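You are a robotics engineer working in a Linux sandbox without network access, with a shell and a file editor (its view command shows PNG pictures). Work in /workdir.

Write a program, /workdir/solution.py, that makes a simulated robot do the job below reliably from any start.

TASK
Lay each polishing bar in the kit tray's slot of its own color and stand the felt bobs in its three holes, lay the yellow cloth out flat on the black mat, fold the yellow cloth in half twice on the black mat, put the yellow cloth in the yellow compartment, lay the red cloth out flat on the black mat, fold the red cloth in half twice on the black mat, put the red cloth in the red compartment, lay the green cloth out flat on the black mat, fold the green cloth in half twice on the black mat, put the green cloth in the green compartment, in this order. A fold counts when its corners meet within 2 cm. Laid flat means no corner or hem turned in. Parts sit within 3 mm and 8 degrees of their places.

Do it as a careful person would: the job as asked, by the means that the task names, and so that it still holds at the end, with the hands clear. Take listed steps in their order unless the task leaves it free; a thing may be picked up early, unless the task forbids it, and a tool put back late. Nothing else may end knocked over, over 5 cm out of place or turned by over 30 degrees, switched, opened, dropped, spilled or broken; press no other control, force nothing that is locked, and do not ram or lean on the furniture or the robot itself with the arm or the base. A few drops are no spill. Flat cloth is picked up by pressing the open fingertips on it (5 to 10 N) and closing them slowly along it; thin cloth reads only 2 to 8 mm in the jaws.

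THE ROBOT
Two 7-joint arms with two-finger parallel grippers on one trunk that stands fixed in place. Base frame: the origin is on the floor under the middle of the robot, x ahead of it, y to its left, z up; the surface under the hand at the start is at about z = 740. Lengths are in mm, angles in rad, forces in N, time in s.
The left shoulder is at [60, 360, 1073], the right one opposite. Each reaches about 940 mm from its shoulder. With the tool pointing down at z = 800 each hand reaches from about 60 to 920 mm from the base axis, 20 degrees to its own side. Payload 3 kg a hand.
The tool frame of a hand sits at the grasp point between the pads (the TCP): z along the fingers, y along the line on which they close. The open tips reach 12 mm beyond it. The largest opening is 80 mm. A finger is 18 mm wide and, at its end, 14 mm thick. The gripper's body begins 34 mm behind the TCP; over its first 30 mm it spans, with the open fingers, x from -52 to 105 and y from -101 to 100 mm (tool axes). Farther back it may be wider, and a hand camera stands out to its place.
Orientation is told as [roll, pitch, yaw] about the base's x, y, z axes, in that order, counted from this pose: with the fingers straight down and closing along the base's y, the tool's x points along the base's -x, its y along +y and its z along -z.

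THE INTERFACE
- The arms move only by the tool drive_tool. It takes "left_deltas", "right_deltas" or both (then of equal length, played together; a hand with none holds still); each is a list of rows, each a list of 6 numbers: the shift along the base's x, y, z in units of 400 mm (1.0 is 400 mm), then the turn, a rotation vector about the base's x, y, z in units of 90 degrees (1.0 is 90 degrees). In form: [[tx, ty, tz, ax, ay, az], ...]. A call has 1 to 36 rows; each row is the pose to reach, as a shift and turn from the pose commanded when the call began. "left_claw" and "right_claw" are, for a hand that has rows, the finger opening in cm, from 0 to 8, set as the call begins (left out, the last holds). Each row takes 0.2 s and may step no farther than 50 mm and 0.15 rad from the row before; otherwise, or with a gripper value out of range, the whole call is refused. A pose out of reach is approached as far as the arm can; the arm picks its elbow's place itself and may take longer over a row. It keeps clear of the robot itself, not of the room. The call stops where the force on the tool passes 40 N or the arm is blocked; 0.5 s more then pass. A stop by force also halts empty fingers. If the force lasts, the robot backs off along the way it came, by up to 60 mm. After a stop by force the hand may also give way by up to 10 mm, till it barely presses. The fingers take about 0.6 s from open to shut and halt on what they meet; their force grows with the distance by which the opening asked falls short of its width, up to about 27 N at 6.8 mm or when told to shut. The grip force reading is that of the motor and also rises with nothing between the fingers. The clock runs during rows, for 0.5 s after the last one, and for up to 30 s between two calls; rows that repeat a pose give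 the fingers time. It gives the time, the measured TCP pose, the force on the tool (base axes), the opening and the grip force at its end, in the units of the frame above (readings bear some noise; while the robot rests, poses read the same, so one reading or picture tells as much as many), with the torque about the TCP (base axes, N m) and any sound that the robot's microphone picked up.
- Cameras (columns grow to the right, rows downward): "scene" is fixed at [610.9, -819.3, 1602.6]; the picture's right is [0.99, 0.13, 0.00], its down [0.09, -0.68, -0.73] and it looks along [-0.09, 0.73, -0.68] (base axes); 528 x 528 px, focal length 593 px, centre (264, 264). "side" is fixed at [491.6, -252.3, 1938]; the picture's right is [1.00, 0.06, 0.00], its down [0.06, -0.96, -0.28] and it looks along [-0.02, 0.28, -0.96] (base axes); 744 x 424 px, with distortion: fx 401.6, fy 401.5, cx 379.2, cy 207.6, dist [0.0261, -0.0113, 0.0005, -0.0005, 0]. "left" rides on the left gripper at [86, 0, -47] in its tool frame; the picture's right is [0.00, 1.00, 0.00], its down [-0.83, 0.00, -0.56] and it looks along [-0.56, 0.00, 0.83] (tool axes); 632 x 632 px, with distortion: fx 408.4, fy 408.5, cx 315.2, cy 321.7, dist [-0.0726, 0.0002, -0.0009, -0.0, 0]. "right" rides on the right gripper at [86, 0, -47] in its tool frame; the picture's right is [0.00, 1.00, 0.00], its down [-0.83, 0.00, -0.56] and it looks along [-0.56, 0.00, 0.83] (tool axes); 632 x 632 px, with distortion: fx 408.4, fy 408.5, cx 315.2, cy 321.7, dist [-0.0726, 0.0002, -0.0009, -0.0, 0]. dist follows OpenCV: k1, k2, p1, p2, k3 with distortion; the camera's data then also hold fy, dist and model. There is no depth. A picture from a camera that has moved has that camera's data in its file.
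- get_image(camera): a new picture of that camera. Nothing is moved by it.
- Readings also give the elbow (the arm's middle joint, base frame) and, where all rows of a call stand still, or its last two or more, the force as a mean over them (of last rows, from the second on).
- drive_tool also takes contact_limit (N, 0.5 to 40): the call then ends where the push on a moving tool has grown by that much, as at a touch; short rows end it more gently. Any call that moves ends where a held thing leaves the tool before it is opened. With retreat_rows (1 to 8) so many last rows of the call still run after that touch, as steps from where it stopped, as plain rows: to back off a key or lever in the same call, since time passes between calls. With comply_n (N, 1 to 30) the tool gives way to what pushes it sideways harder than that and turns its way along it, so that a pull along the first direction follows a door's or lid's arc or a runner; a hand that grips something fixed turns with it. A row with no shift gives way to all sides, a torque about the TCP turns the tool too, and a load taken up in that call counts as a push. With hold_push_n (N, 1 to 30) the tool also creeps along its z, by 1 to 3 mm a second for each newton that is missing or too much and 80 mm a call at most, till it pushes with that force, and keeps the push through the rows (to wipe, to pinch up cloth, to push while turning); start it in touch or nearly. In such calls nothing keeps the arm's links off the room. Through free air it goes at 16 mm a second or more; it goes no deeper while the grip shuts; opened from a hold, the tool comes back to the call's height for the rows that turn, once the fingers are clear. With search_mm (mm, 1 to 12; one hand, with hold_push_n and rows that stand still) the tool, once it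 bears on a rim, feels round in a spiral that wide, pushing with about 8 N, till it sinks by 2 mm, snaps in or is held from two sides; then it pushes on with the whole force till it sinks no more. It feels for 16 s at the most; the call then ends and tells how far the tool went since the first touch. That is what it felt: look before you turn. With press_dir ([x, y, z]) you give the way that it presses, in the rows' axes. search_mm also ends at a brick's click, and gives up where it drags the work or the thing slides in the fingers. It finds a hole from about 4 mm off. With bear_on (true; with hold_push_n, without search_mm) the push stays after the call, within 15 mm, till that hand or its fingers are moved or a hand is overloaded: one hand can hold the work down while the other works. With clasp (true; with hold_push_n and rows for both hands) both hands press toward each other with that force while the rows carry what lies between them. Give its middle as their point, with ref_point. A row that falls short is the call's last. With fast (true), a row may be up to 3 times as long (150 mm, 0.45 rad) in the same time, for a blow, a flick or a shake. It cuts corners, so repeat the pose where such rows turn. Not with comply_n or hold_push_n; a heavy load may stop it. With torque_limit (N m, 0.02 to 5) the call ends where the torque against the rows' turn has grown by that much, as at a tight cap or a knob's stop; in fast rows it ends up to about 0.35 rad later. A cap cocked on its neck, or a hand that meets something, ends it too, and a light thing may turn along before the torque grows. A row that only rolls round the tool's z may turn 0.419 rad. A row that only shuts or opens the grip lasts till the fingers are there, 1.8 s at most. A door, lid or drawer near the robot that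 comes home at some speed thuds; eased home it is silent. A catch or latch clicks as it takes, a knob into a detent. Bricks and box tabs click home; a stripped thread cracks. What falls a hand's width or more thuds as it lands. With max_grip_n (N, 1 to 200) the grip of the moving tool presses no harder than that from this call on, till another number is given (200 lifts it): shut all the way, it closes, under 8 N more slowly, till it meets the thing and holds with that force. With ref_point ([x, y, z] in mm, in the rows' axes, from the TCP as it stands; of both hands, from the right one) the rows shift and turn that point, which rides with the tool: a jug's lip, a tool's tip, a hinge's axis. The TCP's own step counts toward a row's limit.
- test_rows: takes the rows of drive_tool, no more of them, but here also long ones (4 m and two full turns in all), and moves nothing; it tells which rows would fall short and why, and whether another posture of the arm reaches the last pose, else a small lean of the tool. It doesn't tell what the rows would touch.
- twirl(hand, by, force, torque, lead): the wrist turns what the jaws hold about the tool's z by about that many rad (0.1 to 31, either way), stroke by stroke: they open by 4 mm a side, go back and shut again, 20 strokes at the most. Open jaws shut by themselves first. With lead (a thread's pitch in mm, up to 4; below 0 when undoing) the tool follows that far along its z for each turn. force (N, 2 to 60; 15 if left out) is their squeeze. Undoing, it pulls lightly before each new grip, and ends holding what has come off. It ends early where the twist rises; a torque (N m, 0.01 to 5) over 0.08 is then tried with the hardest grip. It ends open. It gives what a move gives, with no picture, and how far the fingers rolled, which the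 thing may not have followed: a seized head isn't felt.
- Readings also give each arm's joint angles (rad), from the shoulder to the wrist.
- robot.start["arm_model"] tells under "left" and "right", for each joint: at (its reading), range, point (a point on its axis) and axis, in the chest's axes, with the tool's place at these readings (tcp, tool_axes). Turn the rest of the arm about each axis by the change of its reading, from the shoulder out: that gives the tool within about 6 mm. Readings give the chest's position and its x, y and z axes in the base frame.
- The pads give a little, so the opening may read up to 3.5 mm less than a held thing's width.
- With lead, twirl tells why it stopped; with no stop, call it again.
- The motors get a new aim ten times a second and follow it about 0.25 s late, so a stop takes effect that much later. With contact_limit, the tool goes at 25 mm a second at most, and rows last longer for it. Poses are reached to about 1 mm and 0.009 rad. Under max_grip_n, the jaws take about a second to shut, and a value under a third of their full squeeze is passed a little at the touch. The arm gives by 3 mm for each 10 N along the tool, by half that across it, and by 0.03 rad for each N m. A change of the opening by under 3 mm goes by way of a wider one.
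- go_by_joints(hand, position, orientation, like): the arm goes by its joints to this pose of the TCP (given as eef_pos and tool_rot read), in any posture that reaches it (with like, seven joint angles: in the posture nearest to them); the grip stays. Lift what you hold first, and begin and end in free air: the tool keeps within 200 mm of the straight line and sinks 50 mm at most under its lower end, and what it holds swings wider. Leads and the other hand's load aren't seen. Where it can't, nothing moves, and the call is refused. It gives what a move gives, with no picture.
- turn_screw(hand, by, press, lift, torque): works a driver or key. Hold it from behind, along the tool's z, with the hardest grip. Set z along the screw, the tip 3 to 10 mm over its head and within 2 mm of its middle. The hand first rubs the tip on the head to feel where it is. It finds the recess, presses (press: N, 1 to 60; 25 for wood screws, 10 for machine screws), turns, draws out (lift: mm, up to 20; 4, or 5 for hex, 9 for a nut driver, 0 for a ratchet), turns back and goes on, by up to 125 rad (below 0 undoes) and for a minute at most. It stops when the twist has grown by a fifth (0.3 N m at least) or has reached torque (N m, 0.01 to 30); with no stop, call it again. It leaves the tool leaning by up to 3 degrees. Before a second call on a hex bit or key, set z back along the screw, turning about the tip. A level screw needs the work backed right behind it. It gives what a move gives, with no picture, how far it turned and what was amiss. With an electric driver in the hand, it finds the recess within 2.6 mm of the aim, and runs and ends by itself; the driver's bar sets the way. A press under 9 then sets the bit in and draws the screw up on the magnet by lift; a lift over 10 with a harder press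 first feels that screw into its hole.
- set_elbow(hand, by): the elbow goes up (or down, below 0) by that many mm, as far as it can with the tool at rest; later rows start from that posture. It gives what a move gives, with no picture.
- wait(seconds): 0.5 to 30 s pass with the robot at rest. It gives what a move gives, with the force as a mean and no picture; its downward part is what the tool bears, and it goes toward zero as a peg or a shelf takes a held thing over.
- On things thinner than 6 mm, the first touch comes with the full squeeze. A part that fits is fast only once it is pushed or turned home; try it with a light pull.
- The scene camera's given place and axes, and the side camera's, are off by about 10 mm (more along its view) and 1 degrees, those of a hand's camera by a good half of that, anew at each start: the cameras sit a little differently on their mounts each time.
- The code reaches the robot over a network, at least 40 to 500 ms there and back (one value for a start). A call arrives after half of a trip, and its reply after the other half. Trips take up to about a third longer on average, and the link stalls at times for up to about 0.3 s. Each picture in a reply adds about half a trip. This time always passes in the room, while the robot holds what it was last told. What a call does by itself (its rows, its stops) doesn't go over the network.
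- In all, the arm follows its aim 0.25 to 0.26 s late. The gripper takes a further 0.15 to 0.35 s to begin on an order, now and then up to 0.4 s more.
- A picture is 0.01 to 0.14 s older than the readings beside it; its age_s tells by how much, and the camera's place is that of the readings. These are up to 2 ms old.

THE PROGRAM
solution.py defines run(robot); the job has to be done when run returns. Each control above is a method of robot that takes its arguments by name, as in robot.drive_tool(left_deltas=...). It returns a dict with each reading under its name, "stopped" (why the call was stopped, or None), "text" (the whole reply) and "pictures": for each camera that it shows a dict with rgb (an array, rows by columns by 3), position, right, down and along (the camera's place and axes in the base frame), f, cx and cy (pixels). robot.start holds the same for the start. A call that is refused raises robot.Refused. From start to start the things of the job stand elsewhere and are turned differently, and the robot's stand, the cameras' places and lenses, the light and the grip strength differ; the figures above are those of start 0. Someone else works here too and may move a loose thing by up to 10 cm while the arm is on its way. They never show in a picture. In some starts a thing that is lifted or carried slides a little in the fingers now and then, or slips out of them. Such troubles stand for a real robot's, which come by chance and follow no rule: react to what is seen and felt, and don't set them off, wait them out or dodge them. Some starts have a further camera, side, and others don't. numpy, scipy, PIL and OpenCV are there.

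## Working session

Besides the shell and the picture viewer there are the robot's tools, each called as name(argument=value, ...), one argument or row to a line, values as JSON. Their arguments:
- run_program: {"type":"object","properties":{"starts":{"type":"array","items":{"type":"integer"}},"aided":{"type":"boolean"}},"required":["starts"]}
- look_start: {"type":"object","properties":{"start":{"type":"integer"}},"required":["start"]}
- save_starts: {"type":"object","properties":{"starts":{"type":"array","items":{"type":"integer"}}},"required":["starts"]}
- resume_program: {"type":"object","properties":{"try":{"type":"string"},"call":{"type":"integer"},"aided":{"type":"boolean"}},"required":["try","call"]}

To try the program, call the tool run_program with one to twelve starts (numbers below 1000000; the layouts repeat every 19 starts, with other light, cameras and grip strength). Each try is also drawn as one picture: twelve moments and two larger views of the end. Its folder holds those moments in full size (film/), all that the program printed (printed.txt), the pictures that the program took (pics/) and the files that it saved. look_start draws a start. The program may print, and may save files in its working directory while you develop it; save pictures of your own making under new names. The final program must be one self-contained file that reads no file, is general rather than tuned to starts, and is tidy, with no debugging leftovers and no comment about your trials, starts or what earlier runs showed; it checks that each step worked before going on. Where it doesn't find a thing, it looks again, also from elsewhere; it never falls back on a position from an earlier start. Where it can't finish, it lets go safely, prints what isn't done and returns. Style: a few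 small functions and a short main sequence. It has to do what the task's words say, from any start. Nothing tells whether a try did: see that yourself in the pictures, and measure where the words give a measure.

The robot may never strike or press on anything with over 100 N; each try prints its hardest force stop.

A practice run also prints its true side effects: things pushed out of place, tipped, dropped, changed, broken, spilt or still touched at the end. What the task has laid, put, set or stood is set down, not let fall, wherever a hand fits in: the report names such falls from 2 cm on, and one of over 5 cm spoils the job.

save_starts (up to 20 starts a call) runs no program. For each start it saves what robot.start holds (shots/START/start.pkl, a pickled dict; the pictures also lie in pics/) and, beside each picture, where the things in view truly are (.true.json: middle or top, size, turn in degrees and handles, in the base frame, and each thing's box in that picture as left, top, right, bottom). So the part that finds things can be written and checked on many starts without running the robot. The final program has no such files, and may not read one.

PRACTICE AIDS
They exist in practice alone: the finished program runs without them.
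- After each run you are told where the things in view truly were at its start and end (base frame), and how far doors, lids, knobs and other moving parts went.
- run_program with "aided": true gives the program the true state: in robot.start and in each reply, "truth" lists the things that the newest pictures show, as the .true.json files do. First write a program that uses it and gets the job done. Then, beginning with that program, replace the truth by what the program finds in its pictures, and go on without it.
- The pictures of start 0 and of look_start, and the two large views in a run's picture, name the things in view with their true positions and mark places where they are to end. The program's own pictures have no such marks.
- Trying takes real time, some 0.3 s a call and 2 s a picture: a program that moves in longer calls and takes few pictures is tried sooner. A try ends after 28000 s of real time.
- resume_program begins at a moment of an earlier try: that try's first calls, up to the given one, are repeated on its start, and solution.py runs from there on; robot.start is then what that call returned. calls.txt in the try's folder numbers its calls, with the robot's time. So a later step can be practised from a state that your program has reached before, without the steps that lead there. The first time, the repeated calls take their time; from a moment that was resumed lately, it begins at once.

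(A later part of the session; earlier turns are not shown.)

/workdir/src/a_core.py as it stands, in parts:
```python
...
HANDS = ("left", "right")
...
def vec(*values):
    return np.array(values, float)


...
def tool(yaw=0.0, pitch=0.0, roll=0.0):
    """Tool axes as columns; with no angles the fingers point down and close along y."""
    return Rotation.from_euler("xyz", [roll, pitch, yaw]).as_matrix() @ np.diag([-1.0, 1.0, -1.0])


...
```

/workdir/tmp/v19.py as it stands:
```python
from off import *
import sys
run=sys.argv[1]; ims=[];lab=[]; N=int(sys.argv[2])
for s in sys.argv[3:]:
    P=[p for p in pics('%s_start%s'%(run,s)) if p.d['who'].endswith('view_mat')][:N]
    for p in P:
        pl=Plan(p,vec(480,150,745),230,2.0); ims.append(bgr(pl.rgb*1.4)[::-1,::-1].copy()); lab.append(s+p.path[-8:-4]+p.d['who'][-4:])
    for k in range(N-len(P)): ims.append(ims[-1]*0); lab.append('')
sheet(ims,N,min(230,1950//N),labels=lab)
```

run_program(
  starts=[0,1,2,3,4,5,6,7,8,9,10,15],
  aided=true,
)

```text
start 0: the program ran to its end; ended at 434 s after 250 calls; force stops 4, the hardest at 41 N; side effects: none; picture: runs/016_start0/film.png
truly, at the start (base frame, mm): felt bob middle [728.0, -94.0, 772.0], turned -62.0 degrees; felt bob middle [747.0, -129.0, 772.0], turned -62.0 degrees; felt bob middle [766.0, -165.0, 772.0], turned -62.0 degrees; white polishing bar middle [732.0, 62.0, 752.0], turned -96.0 degrees; brown polishing bar middle [690.0, 1.0, 752.0], turned -97.0 degrees; blue polishing bar middle [714.0, 140.0, 752.0], turned -94.0 degrees; yellow cloth middle [430.0, 384.0, 755.0]; black mat top [480.0, 130.0, 743.0], turned -90.0 degrees; yellow compartment top [427.0, -122.0, 746.0], turned -90.0 degrees; red cloth middle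 [602.0, 380.0, 753.0]; red compartment top [427.0, -288.0, 746.0], turned -90.0 degrees; green cloth middle [716.0, 236.0, 755.0]; green compartment top [593.0, -288.0, 746.0], turned -90.0 degrees; cream impeller middle [385.0, -550.0, 746.0], turned -76.0 degrees; hose tail middle [560.0, -545.0, 776.0], turned -90.0 degrees; cream impeller middle [467.0, -550.0, 746.0], turned -68.0 degrees
truly, at the end (base frame, mm): felt bob middle [728.0, -94.0, 772.0], turned -62.0 degrees; felt bob middle [747.0, -129.0, 772.0], turned -62.0 degrees; felt bob middle [766.0, -165.0, 772.0], turned -62.0 degrees; white polishing bar middle [732.0, 62.0, 752.0], turned -96.0 degrees; brown polishing bar middle [690.0, 1.0, 752.0], turned -97.0 degrees; blue polishing bar middle [714.0, 140.0, 752.0], turned -94.0 degrees; yellow cloth middle [455.0, -107.0, 764.0]; black mat top [480.0, 130.0, 743.0], turned -90.0 degrees; yellow compartment top [427.0, -122.0, 746.0], turned -90.0 degrees; red cloth middle [602.0, 380.0, 753.0]; red compartment top [427.0, -288.0, 746.0], turned -90.0 degrees; green cloth middle [716.0, 236.0, 755.0]; green compartment top [593.0, -288.0, 746.0], turned -90.0 degrees; polishing kit tray middle [510.0, -205.0, 757.0], turned -90.0 degrees; narrow drilled block middle [747.0, -129.0, 751.0], turned -62.0 degrees; red poppet middle [560.0, -489.0, 765.0], turned -90.0 degrees

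start 1: the program ran to its end; ended at 353 s after 196 calls; force stops 0; side effects: none; picture: runs/016_start1/film.png
truly, at the start (base frame, mm): felt bob middle [761.0, -102.0, 772.0], turned -120.0 degrees; felt bob middle [741.0, -137.0, 772.0], turned -120.0 degrees; felt bob middle [721.0, -172.0, 772.0], turned -120.0 degrees; white polishing bar middle [714.0, 56.0, 752.0], turned -87.0 degrees; brown polishing bar middle [690.0, -2.0, 752.0], turned -92.0 degrees; blue polishing bar middle [722.0, 137.0, 752.0], turned -81.0 degrees; yellow cloth middle [430.0, 384.0, 755.0]; black mat top [480.0, 130.0, 743.0], turned -90.0 degrees; yellow compartment top [427.0, -122.0, 746.0], turned -90.0 degrees; red cloth middle [602.0, 380.0, 753.0]; red compartment top [427.0, -288.0, 746.0], turned -90.0 degrees; green cloth middle [716.0, 236.0, 755.0]; green compartment top [593.0, -288.0, 746.0], turned -90.0 degrees; narrow drilled block middle [741.0, -137.0, 751.0], turned -120.0 degrees; polishing kit tray middle [510.0, -205.0, 757.0], turned -90.0 degrees; red poppet middle [560.0, -489.0, 765.0], turned -90.0 degrees
truly, at the end (base frame, mm): felt bob middle [761.0, -102.0, 772.0], turned -120.0 degrees; felt bob middle [741.0, -137.0, 772.0], turned -120.0 degrees; felt bob middle [721.0, -172.0, 772.0], turned -120.0 degrees; white polishing bar middle [714.0, 56.0, 752.0], turned -87.0 degrees; brown polishing bar middle [690.0, -2.0, 752.0], turned -92.0 degrees; blue polishing bar middle [722.0, 137.0, 752.0], turned -81.0 degrees; yellow cloth middle [480.0, 217.0, 753.0]; black mat top [480.0, 130.0, 743.0], turned -90.0 degrees; yellow compartment top [427.0, -122.0, 746.0], turned -90.0 degrees; red cloth middle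 [602.0, 380.0, 753.0]; red compartment top [427.0, -288.0, 746.0], turned -90.0 degrees; green cloth middle [716.0, 236.0, 755.0]; green compartment top [593.0, -288.0, 746.0], turned -90.0 degrees; polishing kit tray middle [510.0, -205.0, 757.0], turned -90.0 degrees

start 2: the program ran to its end; ended at 405 s after 234 calls; force stops 0; side effects: none; picture: runs/016_start2/film.png
truly, at the start (base frame, mm): felt bob middle [797.0, 0.0, 772.0], turned -66.0 degrees; felt bob middle [813.0, -37.0, 772.0], turned -66.0 degrees; felt bob middle [830.0, -73.0, 772.0], turned -66.0 degrees; white polishing bar middle [690.0, 58.0, 752.0], turned -87.0 degrees; brown polishing bar middle [701.0, 0.0, 752.0], turned -83.0 degrees; blue polishing bar middle [736.0, 131.0, 752.0], turned -77.0 degrees; yellow cloth middle [430.0, 384.0, 755.0]; black mat top [480.0, 130.0, 743.0], turned -90.0 degrees; yellow compartment top [427.0, -122.0, 746.0], turned -90.0 degrees; red cloth middle [602.0, 380.0, 753.0]; red compartment top [427.0, -288.0, 746.0], turned -90.0 degrees; green cloth middle [716.0, 236.0, 755.0]; green compartment top [593.0, -288.0, 746.0], turned -90.0 degrees; cream impeller middle [385.0, -550.0, 746.0], turned -76.0 degrees; hose tail middle [560.0, -545.0, 776.0], turned -90.0 degrees; cream impeller middle [467.0, -550.0, 746.0], turned -68.0 degrees
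truly, at the end (base frame, mm): felt bob middle [797.0, 0.0, 772.0], turned -66.0 degrees; felt bob middle [813.0, -37.0, 772.0], turned -66.0 degrees; felt bob middle [830.0, -73.0, 772.0], turned -66.0 degrees; white polishing bar middle [690.0, 58.0, 752.0], turned -87.0 degrees; brown polishing bar middle [701.0, 0.0, 752.0], turned -83.0 degrees; blue polishing bar middle [736.0, 131.0, 752.0], turned -77.0 degrees; yellow cloth middle [441.0, -125.0, 762.0]; black mat top [480.0, 130.0, 743.0], turned -90.0 degrees; yellow compartment top [427.0, -122.0, 746.0], turned -90.0 degrees; red cloth middle [602.0, 380.0, 753.0]; red compartment top [427.0, -288.0, 746.0], turned -90.0 degrees; green cloth middle [716.0, 236.0, 755.0]; green compartment top [593.0, -288.0, 746.0], turned -90.0 degrees; polishing kit tray middle [510.0, -205.0, 757.0], turned -90.0 degrees; red poppet middle [560.0, -489.0, 765.0], turned -90.0 degrees; small drilled block middle [560.0, -515.0, 751.0], turned -90.0 degrees

start 3: the program ran to its end; ended at 293 s after 142 calls; force stops 1, the hardest at 40 N; side effects: pk tray is still touched; pk yellow is still touched; picture: runs/016_start3/film.png
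truly, at the start (base frame, mm): felt bob middle [727.0, -130.0, 772.0], turned -59.0 degrees; felt bob middle [748.0, -164.0, 772.0], turned -59.0 degrees; felt bob middle [768.0, -198.0, 772.0], turned -59.0 degrees; white polishing bar middle [680.0, 59.0, 752.0], turned -82.0 degrees; brown polishing bar middle [712.0, 5.0, 752.0], turned -87.0 degrees; blue polishing bar middle [692.0, 132.0, 752.0], turned -108.0 degrees; yellow cloth middle [430.0, 384.0, 755.0]; black mat top [480.0, 130.0, 743.0], turned -90.0 degrees; yellow compartment top [427.0, -122.0, 746.0], turned -90.0 degrees; red cloth middle [602.0, 380.0, 753.0]; red compartment top [427.0, -288.0, 746.0], turned -90.0 degrees; green cloth middle [716.0, 236.0, 755.0]; green compartment top [593.0, -288.0, 746.0], turned -90.0 degrees; polishing kit tray middle [510.0, -205.0, 757.0], turned -90.0 degrees; narrow drilled block middle [748.0, -164.0, 751.0], turned -59.0 degrees; red poppet middle [560.0, -489.0, 765.0], turned -90.0 degrees
truly, at the end (base frame, mm): felt bob middle [727.0, -130.0, 772.0], turned -59.0 degrees; felt bob middle [748.0, -164.0, 772.0], turned -59.0 degrees; felt bob middle [768.0, -198.0, 772.0], turned -59.0 degrees; white polishing bar middle [680.0, 59.0, 752.0], turned -82.0 degrees; brown polishing bar middle [712.0, 5.0, 752.0], turned -87.0 degrees; blue polishing bar middle [692.0, 132.0, 752.0], turned -108.0 degrees; yellow cloth middle [494.0, 25.0, 757.0]; black mat top [480.0, 130.0, 743.0], turned -90.0 degrees; yellow compartment top [426.0, -124.0, 746.0], turned -90.0 degrees; red cloth middle [602.0, 380.0, 753.0]; red compartment top [427.0, -290.0, 746.0], turned -90.0 degrees; green cloth middle [716.0, 236.0, 755.0]; green compartment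 top [593.0, -289.0, 746.0], turned -90.0 degrees; polishing kit tray middle [510.0, -206.0, 757.0], turned -90.0 degrees; narrow drilled block middle [748.0, -164.0, 751.0], turned -59.0 degrees

start 4: the program ran to its end; ended at 241 s after 130 calls; force stops 0; side effects: none; picture: runs/016_start4/film.png
truly, at the start (base frame, mm): felt bob middle [762.0, -127.0, 772.0], turned -100.0 degrees; felt bob middle [755.0, -167.0, 772.0], turned -100.0 degrees; felt bob middle [748.0, -206.0, 772.0], turned -100.0 degrees; white polishing bar middle [693.0, 59.0, 752.0], turned -78.0 degrees; brown polishing bar middle [731.0, -1.0, 752.0], turned -95.0 degrees; blue polishing bar middle [741.0, 123.0, 752.0], turned -82.0 degrees; yellow cloth middle [430.0, 384.0, 755.0]; black mat top [480.0, 130.0, 743.0], turned -90.0 degrees; yellow compartment top [427.0, -122.0, 746.0], turned -90.0 degrees; red cloth middle [602.0, 380.0, 753.0]; red compartment top [427.0, -288.0, 746.0], turned -90.0 degrees; green cloth middle [716.0, 236.0, 755.0]; green compartment top [593.0, -288.0, 746.0], turned -90.0 degrees; polishing kit tray middle [510.0, -205.0, 757.0], turned -90.0 degrees; narrow drilled block middle [755.0, -167.0, 751.0], turned -100.0 degrees
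truly, at the end (base frame, mm): felt bob middle [762.0, -127.0, 772.0], turned -100.0 degrees; felt bob middle [755.0, -167.0, 772.0], turned -100.0 degrees; felt bob middle [748.0, -206.0, 772.0], turned -100.0 degrees; white polishing bar middle [693.0, 59.0, 752.0], turned -78.0 degrees; brown polishing bar middle [731.0, -1.0, 752.0], turned -95.0 degrees; blue polishing bar middle [741.0, 123.0, 752.0], turned -82.0 degrees; yellow cloth middle [451.0, 140.0, 749.0]; black mat top [480.0, 130.0, 743.0], turned -90.0 degrees; yellow compartment top [427.0, -122.0, 746.0], turned -90.0 degrees; red cloth middle [602.0, 380.0, 753.0]; red compartment top [427.0, -288.0, 746.0], turned -90.0 degrees; green cloth middle [716.0, 236.0, 755.0]; green compartment top [593.0, -288.0, 746.0], turned -90.0 degrees; polishing kit tray middle [510.0, -205.0, 757.0], turned -90.0 degrees

start 5: the program ran to its end; ended at 443 s after 258 calls; force stops 4, the hardest at 40 N; side effects: none; picture: runs/016_start5/film.png
truly, at the start (base frame, mm): felt bob middle [762.0, -82.0, 772.0], turned -62.0 degrees; felt bob middle [781.0, -117.0, 772.0], turned -62.0 degrees; felt bob middle [800.0, -152.0, 772.0], turned -62.0 degrees; white polishing bar middle [717.0, 60.0, 752.0], turned -82.0 degrees; brown polishing bar middle [701.0, 3.0, 752.0], turned -83.0 degrees; blue polishing bar middle [699.0, 124.0, 752.0], turned -73.0 degrees; yellow cloth middle [429.0, 384.0, 755.0]; black mat top [480.0, 130.0, 743.0], turned -90.0 degrees; yellow compartment top [427.0, -122.0, 746.0], turned -90.0 degrees; red cloth middle [602.0, 380.0, 753.0]; red compartment top [427.0, -288.0, 746.0], turned -90.0 degrees; green cloth middle [716.0, 237.0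, 755.0]; green compartment top [593.0, -288.0, 746.0], turned -90.0 degrees; polishing kit tray middle [510.0, -205.0, 757.0], turned -90.0 degrees; narrow drilled block middle [781.0, -117.0, 751.0], turned -62.0 degrees; brass taper plug middle [416.0, 784.0, 769.0], turned -56.0 degrees
truly, at the end (base frame, mm): felt bob middle [762.0, -82.0, 772.0], turned -62.0 degrees; felt bob middle [781.0, -117.0, 772.0], turned -62.0 degrees; felt bob middle [800.0, -152.0, 772.0], turned -62.0 degrees; white polishing bar middle [717.0, 60.0, 752.0], turned -82.0 degrees; brown polishing bar middle [701.0, 3.0, 752.0], turned -83.0 degrees; blue polishing bar middle [699.0, 124.0, 752.0], turned -73.0 degrees; yellow cloth middle [434.0, -116.0, 760.0]; black mat top [480.0, 130.0, 743.0], turned -90.0 degrees; yellow compartment top [427.0, -122.0, 746.0], turned -90.0 degrees; red cloth middle [602.0, 380.0, 753.0]; red compartment top [427.0, -288.0, 746.0], turned -90.0 degrees; green cloth middle [716.0, 237.0, 755.0]; green compartment top [593.0, -288.0, 746.0], turned -90.0 degrees; polishing kit tray middle [510.0, -205.0, 757.0], turned -90.0 degrees; narrow drilled block middle [781.0, -117.0, 751.0], turned -62.0 degrees; red poppet middle [560.0, -489.0, 765.0], turned -90.0 degrees

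start 6: the program ran to its end; ended at 385 s after 190 calls; force stops 1, the hardest at 40 N; side effects: none; picture: runs/016_start6/film.png
truly, at the start (base frame, mm): felt bob middle [798.0, -35.0, 772.0], turned -102.0 degrees; felt bob middle [790.0, -74.0, 772.0], turned -102.0 degrees; felt bob middle [782.0, -113.0, 772.0], turned -102.0 degrees; white polishing bar middle [684.0, 70.0, 752.0], turned -95.0 degrees; brown polishing bar middle [678.0, 6.0, 752.0], turned -93.0 degrees; blue polishing bar middle [697.0, 130.0, 752.0], turned -88.0 degrees; yellow cloth middle [429.0, 384.0, 755.0]; black mat top [480.0, 130.0, 743.0], turned -90.0 degrees; yellow compartment top [427.0, -122.0, 746.0], turned -90.0 degrees; red cloth middle [602.0, 380.0, 753.0]; red compartment top [427.0, -288.0, 746.0], turned -90.0 degrees; green cloth middle [716.0, 237.0, 755.0]; green compartment top [593.0, -288.0, 746.0], turned -90.0 degrees; polishing kit tray middle [510.0, -205.0, 757.0], turned -90.0 degrees; narrow drilled block middle [790.0, -74.0, 751.0], turned -102.0 degrees
truly, at the end (base frame, mm): felt bob middle [798.0, -35.0, 772.0], turned -102.0 degrees; felt bob middle [790.0, -74.0, 772.0], turned -102.0 degrees; felt bob middle [782.0, -113.0, 772.0], turned -102.0 degrees; white polishing bar middle [684.0, 70.0, 752.0], turned -95.0 degrees; brown polishing bar middle [678.0, 6.0, 752.0], turned -93.0 degrees; blue polishing bar middle [697.0, 130.0, 752.0], turned -88.0 degrees; yellow cloth middle [445.0, 128.0, 751.0]; black mat top [480.0, 130.0, 743.0], turned -90.0 degrees; yellow compartment top [427.0, -122.0, 746.0], turned -90.0 degrees; red cloth middle [602.0, 380.0, 753.0]; red compartment top [427.0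, -288.0, 746.0], turned -90.0 degrees; green cloth middle [716.0, 237.0, 755.0]; green compartment top [593.0, -288.0, 746.0], turned -90.0 degrees; polishing kit tray middle [510.0, -205.0, 757.0], turned -90.0 degrees; narrow drilled block middle [790.0, -74.0, 751.0], turned -102.0 degrees

start 7: the program ran to its end; ended at 341 s after 160 calls; force stops 1, the hardest at 40 N; side effects: pk tray is still touched; picture: runs/016_start7/film.png
truly, at the start (base frame, mm): felt bob middle [746.0, -133.0, 772.0], turned -85.0 degrees; felt bob middle [749.0, -173.0, 772.0], turned -85.0 degrees; felt bob middle [753.0, -212.0, 772.0], turned -85.0 degrees; white polishing bar middle [707.0, 57.0, 752.0], turned -77.0 degrees; brown polishing bar middle [690.0, -2.0, 752.0], turned -92.0 degrees; blue polishing bar middle [738.0, 131.0, 752.0], turned -76.0 degrees; yellow cloth middle [430.0, 384.0, 755.0]; black mat top [480.0, 130.0, 743.0], turned -90.0 degrees; yellow compartment top [427.0, -122.0, 746.0], turned -90.0 degrees; red cloth middle [602.0, 380.0, 753.0]; red compartment top [427.0, -288.0, 746.0], turned -90.0 degrees; green cloth middle [716.0, 236.0, 755.0]; green compartment top [593.0, -288.0, 746.0], turned -90.0 degrees; narrow drilled block middle [749.0, -173.0, 751.0], turned -85.0 degrees; polishing kit tray middle [510.0, -205.0, 757.0], turned -90.0 degrees
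truly, at the end (base frame, mm): felt bob middle [746.0, -133.0, 772.0], turned -85.0 degrees; felt bob middle [749.0, -173.0, 772.0], turned -85.0 degrees; felt bob middle [753.0, -212.0, 772.0], turned -85.0 degrees; white polishing bar middle [707.0, 57.0, 752.0], turned -77.0 degrees; brown polishing bar middle [690.0, -2.0, 752.0], turned -92.0 degrees; blue polishing bar middle [738.0, 131.0, 752.0], turned -76.0 degrees; yellow cloth middle [505.0, 29.0, 757.0]; black mat top [480.0, 130.0, 743.0], turned -90.0 degrees; yellow compartment top [426.0, -123.0, 746.0], turned -90.0 degrees; red cloth middle [602.0, 380.0, 753.0]; red compartment top [427.0, -289.0, 746.0], turned -90.0 degrees; green cloth middle [716.0, 236.0, 755.0]; green compartment top [593.0, -289.0, 746.0], turned -90.0 degrees; polishing kit tray middle [510.0, -206.0, 757.0], turned -90.0 degrees; narrow drilled block middle [749.0, -173.0, 751.0], turned -85.0 degrees

start 8: the program ran to its end; ended at 441 s after 210 calls; force stops 1, the hardest at 40 N; side effects: none; picture: runs/016_start8/film.png
truly, at the start (base frame, mm): felt bob middle [761.0, -61.0, 772.0], turned -96.0 degrees; felt bob middle [757.0, -101.0, 772.0], turned -96.0 degrees; felt bob middle [753.0, -141.0, 772.0], turned -96.0 degrees; white polishing bar middle [721.0, 51.0, 752.0], turned -81.0 degrees; brown polishing bar middle [690.0, -2.0, 752.0], turned -92.0 degrees; blue polishing bar middle [709.0, 144.0, 752.0], turned -91.0 degrees; yellow cloth middle [430.0, 384.0, 755.0]; black mat top [480.0, 130.0, 743.0], turned -90.0 degrees; yellow compartment top [427.0, -122.0, 746.0], turned -90.0 degrees; red cloth middle [602.0, 380.0, 753.0]; red compartment top [427.0,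 -288.0, 746.0], turned -90.0 degrees; green cloth middle [716.0, 236.0, 755.0]; green compartment top [593.0, -288.0, 746.0], turned -90.0 degrees; polishing kit tray middle [510.0, -205.0, 757.0], turned -90.0 degrees; narrow drilled block middle [757.0, -101.0, 751.0], turned -96.0 degrees
truly, at the end (base frame, mm): felt bob middle [761.0, -61.0, 772.0], turned -96.0 degrees; felt bob middle [757.0, -101.0, 772.0], turned -96.0 degrees; felt bob middle [753.0, -141.0, 772.0], turned -96.0 degrees; white polishing bar middle [721.0, 51.0, 752.0], turned -81.0 degrees; brown polishing bar middle [690.0, -2.0, 752.0], turned -92.0 degrees; blue polishing bar middle [709.0, 144.0, 752.0], turned -91.0 degrees; yellow cloth middle [439.0, -111.0, 761.0]; black mat top [480.0, 130.0, 743.0], turned -90.0 degrees; yellow compartment top [427.0, -122.0, 746.0], turned -90.0 degrees; red cloth middle [602.0, 380.0, 753.0]; red compartment top [427.0, -288.0, 746.0], turned -90.0 degrees; green cloth middle [716.0, 236.0, 755.0]; green compartment top [593.0, -288.0, 746.0], turned -90.0 degrees; polishing kit tray middle [510.0, -205.0, 757.0], turned -90.0 degrees; narrow drilled block middle [757.0, -101.0, 751.0], turned -96.0 degrees; red poppet middle [560.0, -489.0, 765.0], turned -90.0 degrees

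start 9: the program ran to its end; ended at 578 s after 296 calls; force stops 0; side effects: none; picture: runs/016_start9/film.png
truly, at the start (base frame, mm): felt bob middle [776.0, -63.0, 772.0], turned -120.0 degrees; felt bob middle [756.0, -98.0, 772.0], turned -120.0 degrees; felt bob middle [736.0, -133.0, 772.0], turned -120.0 degrees; white polishing bar middle [691.0, 50.0, 752.0], turned -83.0 degrees; brown polishing bar middle [690.0, -2.0, 752.0], turned -92.0 degrees; blue polishing bar middle [738.0, 111.0, 752.0], turned -79.0 degrees; yellow cloth middle [430.0, 384.0, 755.0]; black mat top [480.0, 130.0, 743.0], turned -90.0 degrees; yellow compartment top [427.0, -122.0, 746.0], turned -90.0 degrees; red cloth middle [602.0, 380.0, 753.0]; red compartment top [427.0, -288.0, 746.0], turned -90.0 degrees; green cloth middle [716.0, 236.0, 755.0]; green compartment top [593.0, -288.0, 746.0], turned -90.0 degrees; polishing kit tray middle [510.0, -205.0, 757.0], turned -90.0 degrees; narrow drilled block middle [756.0, -98.0, 751.0], turned -120.0 degrees
truly, at the end (base frame, mm): felt bob middle [776.0, -63.0, 772.0], turned -120.0 degrees; felt bob middle [756.0, -98.0, 772.0], turned -120.0 degrees; felt bob middle [736.0, -133.0, 772.0], turned -120.0 degrees; white polishing bar middle [691.0, 50.0, 752.0], turned -83.0 degrees; brown polishing bar middle [690.0, -2.0, 752.0], turned -92.0 degrees; blue polishing bar middle [738.0, 111.0, 752.0], turned -79.0 degrees; yellow cloth middle [433.0, -106.0, 758.0]; black mat top [480.0, 130.0, 743.0], turned -90.0 degrees; yellow compartment top [427.0, -122.0, 746.0], turned -90.0 degrees; red cloth middle [602.0, 380.0, 753.0]; red compartment top [427.0, -288.0, 746.0], turned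 -90.0 degrees; green cloth middle [716.0, 236.0, 755.0]; green compartment top [593.0, -288.0, 746.0], turned -90.0 degrees; polishing kit tray middle [510.0, -205.0, 757.0], turned -90.0 degrees; narrow drilled block middle [756.0, -98.0, 751.0], turned -120.0 degrees; red poppet middle [560.0, -489.0, 765.0], turned -90.0 degrees

start 10: the program ran to its end; ended at 375 s after 208 calls; force stops 2, the hardest at 40 N; side effects: none; picture: runs/016_start10/film.png
truly, at the start (base frame, mm): felt bob middle [737.0, -75.0, 772.0], turned -103.0 degrees; felt bob middle [729.0, -114.0, 772.0], turned -103.0 degrees; felt bob middle [720.0, -153.0, 772.0], turned -103.0 degrees; white polishing bar middle [720.0, 54.0, 752.0], turned -89.0 degrees; brown polishing bar middle [700.0, 5.0, 752.0], turned -93.0 degrees; blue polishing bar middle [698.0, 123.0, 752.0], turned -72.0 degrees; yellow cloth middle [429.0, 384.0, 755.0]; black mat top [480.0, 130.0, 743.0], turned -90.0 degrees; yellow compartment top [427.0, -122.0, 746.0], turned -90.0 degrees; red cloth middle [602.0, 380.0, 753.0]; red compartment top [427.0, -288.0, 746.0], turned -90.0 degrees; green cloth middle [716.0, 237.0, 755.0]; green compartment top [593.0, -288.0, 746.0], turned -90.0 degrees; polishing kit tray middle [510.0, -205.0, 757.0], turned -90.0 degrees; narrow drilled block middle [729.0, -114.0, 751.0], turned -103.0 degrees
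truly, at the end (base frame, mm): felt bob middle [737.0, -75.0, 772.0], turned -103.0 degrees; felt bob middle [729.0, -114.0, 772.0], turned -103.0 degrees; felt bob middle [720.0, -153.0, 772.0], turned -103.0 degrees; white polishing bar middle [720.0, 54.0, 752.0], turned -89.0 degrees; brown polishing bar middle [700.0, 5.0, 752.0], turned -93.0 degrees; blue polishing bar middle [698.0, 123.0, 752.0], turned -72.0 degrees; yellow cloth middle [439.0, -141.0, 763.0]; black mat top [480.0, 130.0, 743.0], turned -90.0 degrees; yellow compartment top [427.0, -122.0, 746.0], turned -90.0 degrees; red cloth middle [602.0, 380.0, 753.0]; red compartment top [427.0, -288.0, 746.0], turned -90.0 degrees; green cloth middle [716.0, 237.0, 755.0]; green compartment top [593.0, -288.0, 746.0], turned -90.0 degrees; polishing kit tray middle [510.0, -205.0, 757.0], turned -90.0 degrees; narrow drilled block middle [729.0, -114.0, 751.0], turned -103.0 degrees; red poppet middle [560.0, -489.0, 765.0], turned -90.0 degrees

start 15: the program ran to its end; ended at 196 s after 90 calls; force stops 0; side effects: none; picture: runs/016_start15/film.png
truly, at the start (base frame, mm): felt bob middle [712.0, -91.0, 772.0], turned -108.0 degrees; felt bob middle [700.0, -129.0, 772.0], turned -108.0 degrees; felt bob middle [688.0, -167.0, 772.0], turned -108.0 degrees; white polishing bar middle [676.0, 103.0, 752.0], turned -84.0 degrees; brown polishing bar middle [640.0, 48.0, 752.0], turned -92.0 degrees; blue polishing bar middle [694.0, 154.0, 752.0], turned -88.0 degrees; yellow cloth middle [380.0, 434.0, 755.0]; black mat top [430.0, 180.0, 743.0], turned -90.0 degrees; yellow compartment top [377.0, -72.0, 746.0], turned -90.0 degrees; red cloth middle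 [552.0, 430.0, 753.0]; red compartment top [377.0, -238.0, 746.0], turned -90.0 degrees; green cloth middle [666.0, 286.0, 755.0]; green compartment top [543.0, -238.0, 746.0], turned -90.0 degrees; polishing kit tray middle [460.0, -155.0, 757.0], turned -90.0 degrees
truly, at the end (base frame, mm): felt bob middle [712.0, -91.0, 772.0], turned -108.0 degrees; felt bob middle [700.0, -129.0, 772.0], turned -108.0 degrees; felt bob middle [688.0, -167.0, 772.0], turned -108.0 degrees; white polishing bar middle [676.0, 103.0, 752.0], turned -84.0 degrees; brown polishing bar middle [640.0, 48.0, 752.0], turned -92.0 degrees; blue polishing bar middle [694.0, 154.0, 752.0], turned -88.0 degrees; yellow cloth middle [460.0, 181.0, 748.0]; black mat top [430.0, 180.0, 743.0], turned -90.0 degrees; yellow compartment top [377.0, -72.0, 746.0], turned -90.0 degrees; red cloth middle [552.0, 430.0, 753.0]; red compartment top [377.0, -238.0, 746.0], turned -90.0 degrees; green cloth middle [666.0, 286.0, 755.0]; green compartment top [543.0, -238.0, 746.0], turned -90.0 degrees; polishing kit tray middle [460.0, -155.0, 757.0], turned -90.0 degrees
```

```bash
cd /workdir && ./py tmp/v19.py 016 9 0 1 2 3 4 5 6 7 8 9 10 15; for s in 0 1 2 3 4 5 6 7 8 9 10 15; do echo "== $s"; grep -E "^(LEN|TAUT|TROUBLE|LAYFLAT|CLOTH|DELTA|WIDTH|REFINE|HIGH|CLAMP|PINCH|Trouble|[A-Za-z]*Error|.*Trouble)" runs/016_start$s/log.txt | sed -E 's/CLOTH area ([0-9.]+) .*\] ([0-9]+)[.0-9]* ([0-9]+).*/A\1(\2x\3)/; s/PINCH 48.00/P/; s/[][(),'"'"']//g; s/\.00//g' | tr '\n' ';' | cut -c1-900; echo; done
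```

```text
== 0
P l 8.0;LEN 314.51;A0.480320x149;P l 11.1;TAUT 210 236.34 True;A0.871250x222;LAYFLAT 0 36 30;P l 2.4 r 2.8;TAUT 203.90 215.47 True;A0.948244x243;LAYFLAT 1 45 35;P l 2.3 r 2.3;TAUT 207.33 215.57 True;A0.856246x215;LAYFLAT 2 28 22;P l 1.9 r 2.3;TAUT 174.10 176.81 True;A0.652236x221;DELTA 7;P l 4.7 r 2.6;A0.496245x140;WIDTH 128.76;REFINE -0.55 -0.03;P l 3.3 r 2.0;REFINE -10.97 -0.01;P r 2.3;A0.302169x137;CLAMP 56 12 0 2.90;A0.270172x122;CLAMP 56 22 1 4.10;A0.262172x128;CLAMP 70 12 1 3.30;

== 1
P l 9.8;LEN 265.80;LEN 266.80;TROUBLE the fingers missed the hanging cloth;A0.201127x123;P l 2.7;LEN 248.53;LEN 269.79;LEN 275.09;LEN 299.11;A0.513231x223;P l 2.2;TAUT 211.45 223.18 True;A0.355263x98;

== 2
P l 3.3;LEN 303.55;A0.730249x238;P l 2.2;TAUT 209.57 231.28 True;A0.830249x215;LAYFLAT 0 28 22;P l 0.3 r 0.2;PINCH 54 l 1.9 r 1.7;TAUT 202.95 218.81 True;A0.980246x243;LAYFLAT 1 36 30;P l 2.1 r 2.3;TAUT 206.49 217.20 True;A0.933245x231;LAYFLAT 2 45 35;P l 3.2 r 2.1;TAUT 191.11 197.14 True;A0.844242x224;DELTA 11;P l 1.6 r 2.2;A0.489245x131;WIDTH 117.51;REFINE 0.38 -0.01;P l 2.0 r 2.2;REFINE -9.98 -0.05;P r 1.9;A0.322196x128;CLAMP 70 12 1 2.80;A0.302206x112;CLAMP 42 16 0 3.20;A0.312210x121;CLAMP 56 12 0 8.90;

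== 3
P l 2.9;LEN 277.50;LEN 282.09;A0.547239x227;P l 2.3;TAUT 207.55 225.51 True;A0.815250x210;LAYFLAT 0 36 30;P l 2.3 r 2.3;TAUT 201.89 210.11 True;A0.982245x244;LAYFLAT 1 45 35;P l 2.3 r 2.1;TAUT 206.49 216.05 True;A0.825252x212;LAYFLAT 2 28 22;P l 4.6 r 1.7;TAUT 150.54 157.30 True;A0.382234x153;DELTA 11;    raise Troubleself.state"stopped";<run_path>.Trouble: stopped in row 13 right hand: the force on the tool passed its limit at 40 N the readings are from after the stop; the commanded pose is now the measured one;

== 4
P l 3.3;LEN 255.65;LEN 288.28;A0.494241x214;P l 2.3;TAUT 206.86 213.94 True;A0.830240x233;LAYFLAT 0 45 35;P l 0.0 r 0.1;TROUBLE stopped in row 1 left hand: the arm was blocked arm near the other arm; the commanded pose is now the measured one;A0.830240x233;LAYFLAT 1 28 22;P l 3.8 r 2.2;TAUT 184.94 208.47 False;A0.684251x185;LAYFLAT 2 36 30;P l 0.0 r 0.0;TROUBLE stopped in row 2 right hand: the arm was blocked hand on the other arm; the commanded pose is now the measured one;    raise Troubleself.state"stopped";<run_path>.Trouble: stopped in row 1 left hand: the arm was blocked forearm on the other arm; the commanded pose is now the measured one;

== 5
P l 3.4;LEN 257.12;LEN 261.93;LEN 277.48;LEN 280.61;A0.562240x227;P l 10.9;TAUT 205.80 218.70 True;A0.835246x216;LAYFLAT 0 28 22;P l 3.3 r 2.5;TAUT 195.44 218.38 False;A0.846250x226;LAYFLAT 1 36 30;P l 2.9 r 2.5;TAUT 204.37 214.62 True;A0.919247x230;LAYFLAT 2 45 35;P l 10.1 r 2.9;TAUT 188.69 195.43 True;A0.819235x227;DELTA 15;P l 3.3 r 2.4;A0.488248x126;WIDTH 122.82;REFINE -0.18 -0.06;P l 0.2 r 2.1;PINCH 54 l 8.2;REFINE -13.85 0.06;P r 2.9;A0.317190x129;CLAMP 70 12 1 4.40;A0.271179x104;CLAMP 42 16 0 6.40;

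== 6
P l 3.3;LEN 191.95;TROUBLE the fingers missed the hanging cloth;A0.198129x111;P l 2.5;LEN 282.98;A0.485296x162;P l 2.3;TAUT 209.55 218.89 True;A0.841248x209;LAYFLAT 0 36 30;P l 2.2 r 2.9;TAUT 211.81 218.94 True;A0.916243x237;LAYFLAT 1 45 35;P l 2.2 r 2.3;TAUT 204.31 216.02 True;A0.643255x161;LAYFLAT 2 28 22;P l 0.1 r 0.1;TROUBLE stopped in row 1 left hand: the arm was blocked arm near the other arm; the commanded pose is now the measured one;    raise Troubleself.state"stopped";<run_path>.Trouble: stopped in row 1 left hand: the arm was blocked arm near the other arm; the commanded pose is now the measured one;

== 7
P l 8.7;LEN 267.04;LEN 299.30;A0.467237x215;P l 2.3;TAUT 208.23 233.43 True;A0.854238x221;LAYFLAT 0 45 35;P l 3.2 r 2.1;TAUT 202.88 216.47 True;A0.820240x219;LAYFLAT 1 28 22;P l 3.3 r 0.3;PINCH 54 r 1.8;TAUT 190.89 200.05 True;A0.826248x223;LAYFLAT 2 36 30;P l 3.8 r 2.1;TAUT 146.44 156.92 True;A0.448247x133;DELTA 7;    raise Troubleself.state"stopped";<run_path>.Trouble: stopped in row 7 right hand: the force on the tool passed its limit at 40 N the readings are from after the stop; the commanded pose is now the measured one;

== 8
P l 5.0;LEN 271.26;LEN 296.06;A0.541240x225;P l 2.2;TAUT 208.64 223.86 True;A0.781248x209;LAYFLAT 0 28 22;P l 0.1 r 0.1;PINCH 54 l 2.3 r 9.8;TAUT 190.37 213.95 False;A0.902245x227;LAYFLAT 1 36 30;P l 2.3 r 2.5;TAUT 208.68 216.42 True;A0.941245x234;LAYFLAT 2 45 35;P l 1.8 r 2.7;TAUT 185.35 191.78 True;A0.890243x230;DELTA 11;P l 2.5 r 2.8;A0.499253x124;WIDTH 119.42;REFINE -0.38 0.02;P l 2.3 r 2.2;REFINE -1.05 0.01;P r 2.2;A0.321174x140;CLAMP 70 12 1 5;

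== 9
P l 3.1;LEN 269.27;LEN 267.30;TROUBLE the fingers missed the hanging cloth;A0.243145x132;P l 5.4;LEN 275.40;LEN 271.30;LEN 289.11;A0.489241x203;P l 2.4;TAUT 205.07 212.77 True;A0.830239x230;LAYFLAT 0 36 30;P l 2.3 r 2.3;TAUT 193.64 216.96 False;A0.814245x225;LAYFLAT 1 45 35;P l 2.4 r 2.1;TAUT 199.06 220.30 True;A0.794244x218;LAYFLAT 2 28 22;TROUBLE stopped in row 10 left hand: the arm was blocked arm near the other arm; the commanded pose is now the measured one;A0.793244x218;DELTA 11;P l 7.8 r 2.2;A0.426219x124;WIDTH 118.57;REFINE -0.38 -0.02;P l 1.9 r 2.0;REFINE -7.78 -0.01;P r 2.1;A0.332170x151;CLAMP 42 16 0 1.70;A0.308177x142;CLAMP 56 12 0 7.40;

== 10
P l 3.4;LEN 292.04;A0.521310x169;P l 0.1;PINCH 54 l 1.8;TAUT 208.76 218.72 True;A0.934248x240;LAYFLAT 0 45 35;P l 0.2 r 0.1;TROUBLE stopped in row 1 left hand: the arm was blocked arm near the other arm; the commanded pose is now the measured one;A0.934248x240;LAYFLAT 1 28 22;P l 3.3 r 2.1;TAUT 196.96 210.53 True;A0.938249x240;LAYFLAT 2 36 30;P l 2.4 r 2.5;TAUT 193.17 210.25 True;A0.841249x242;DELTA 15;P l 2.7 r 2.6;A0.545279x140;WIDTH 128.32;REFINE -1.01 0.01;P l 2.3 r 2.2;REFINE -7.61 -0.10;P r 2.1;A0.309158x153;CLAMP 56 12 0 2.20;A0.265161x124;CLAMP 56 22 1 8;

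== 15
P l 2.8;LEN 288.57;A0.334271x123;P l 2.1;TAUT 193.11 223.41 False;A0.824240x230;LAYFLAT 0 36 30;P l 0.0 r 0.1;TROUBLE stopped in row 1 left hand: the arm was blocked arm near the other arm; the commanded pose is now the measured one;    raise Troubleself.state"stopped";<run_path>.Trouble: stopped in row 1 left hand: the arm was blocked arm near the other arm; the commanded pose is now the measured one;
Traceback (most recent call last):
  File "/workdir/tmp/v19.py", line 5, in <module>
    P=[p for p in pics('%s_start%s'%(run,s)) if p.d['who'].endswith('view_mat')][:N]
                  ~~~~^^^^^^^^^^^^^^^^^^^^^^
  File "/workdir/off.py", line 15, in pics
    if who is None or who in d.get('who',''): out.append(load(f))
                                                         ~~~~^^^
  File "/workdir/off.py", line 8, in load
    st=d['state']; h=d['cam']; place=vec(*st[h+'_eef_pos'])+tool(*st[h+'_tool_rot'][::-1])@d.get('place',vec(86,0,-47))
                                          ~~^^^^^^^^^^^^^^
KeyError: 'scene_eef_pos'
```

View /workdir/tmp/m.png

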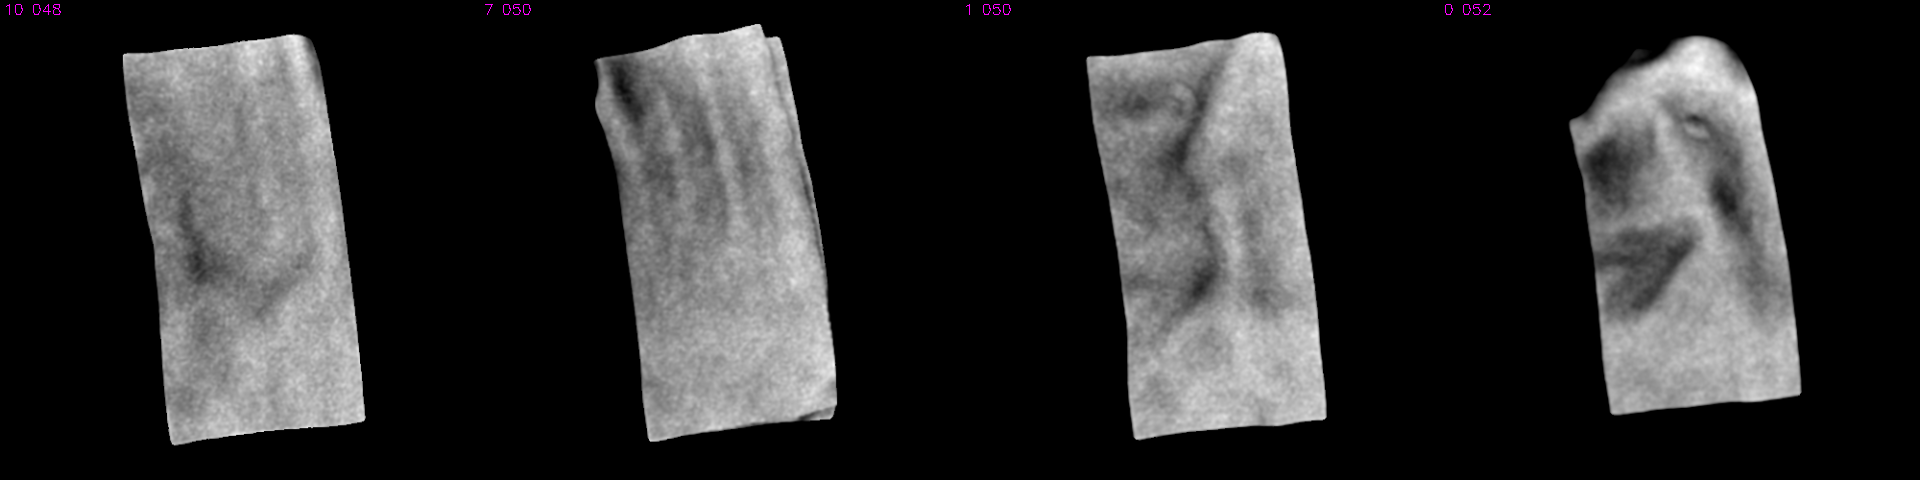

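```bash
cd /workdir && python3 - <<'E'
s=open('off.py').read()
s=s.replace("place=vec(*st[h+'_eef_pos'])+tool(*st[h+'_tool_rot'][::-1])@d.get('place',vec(86,0,-47))","place=vec(*st[h+'_eef_pos'])+tool(*st[h+'_tool_rot'][::-1])@d.get('place',vec(86,0,-47)) if h in HANDS else vec(*d['position'])")
open('off.py','w').write(s)
E
sed -i 's/,230,2.0)/,190,1.7)/; s/vec(480,150,745)/(vec(430,180,745) if s=="15" else vec(480,130,745))/; s/min(230,1950\/\/N)/min(200,1950\/\/N)/' tmp/v19.py; ./py tmp/v19.py 016 9 0 2 3 4 5 6 7 8 9 10
```

```text
(no output)
```

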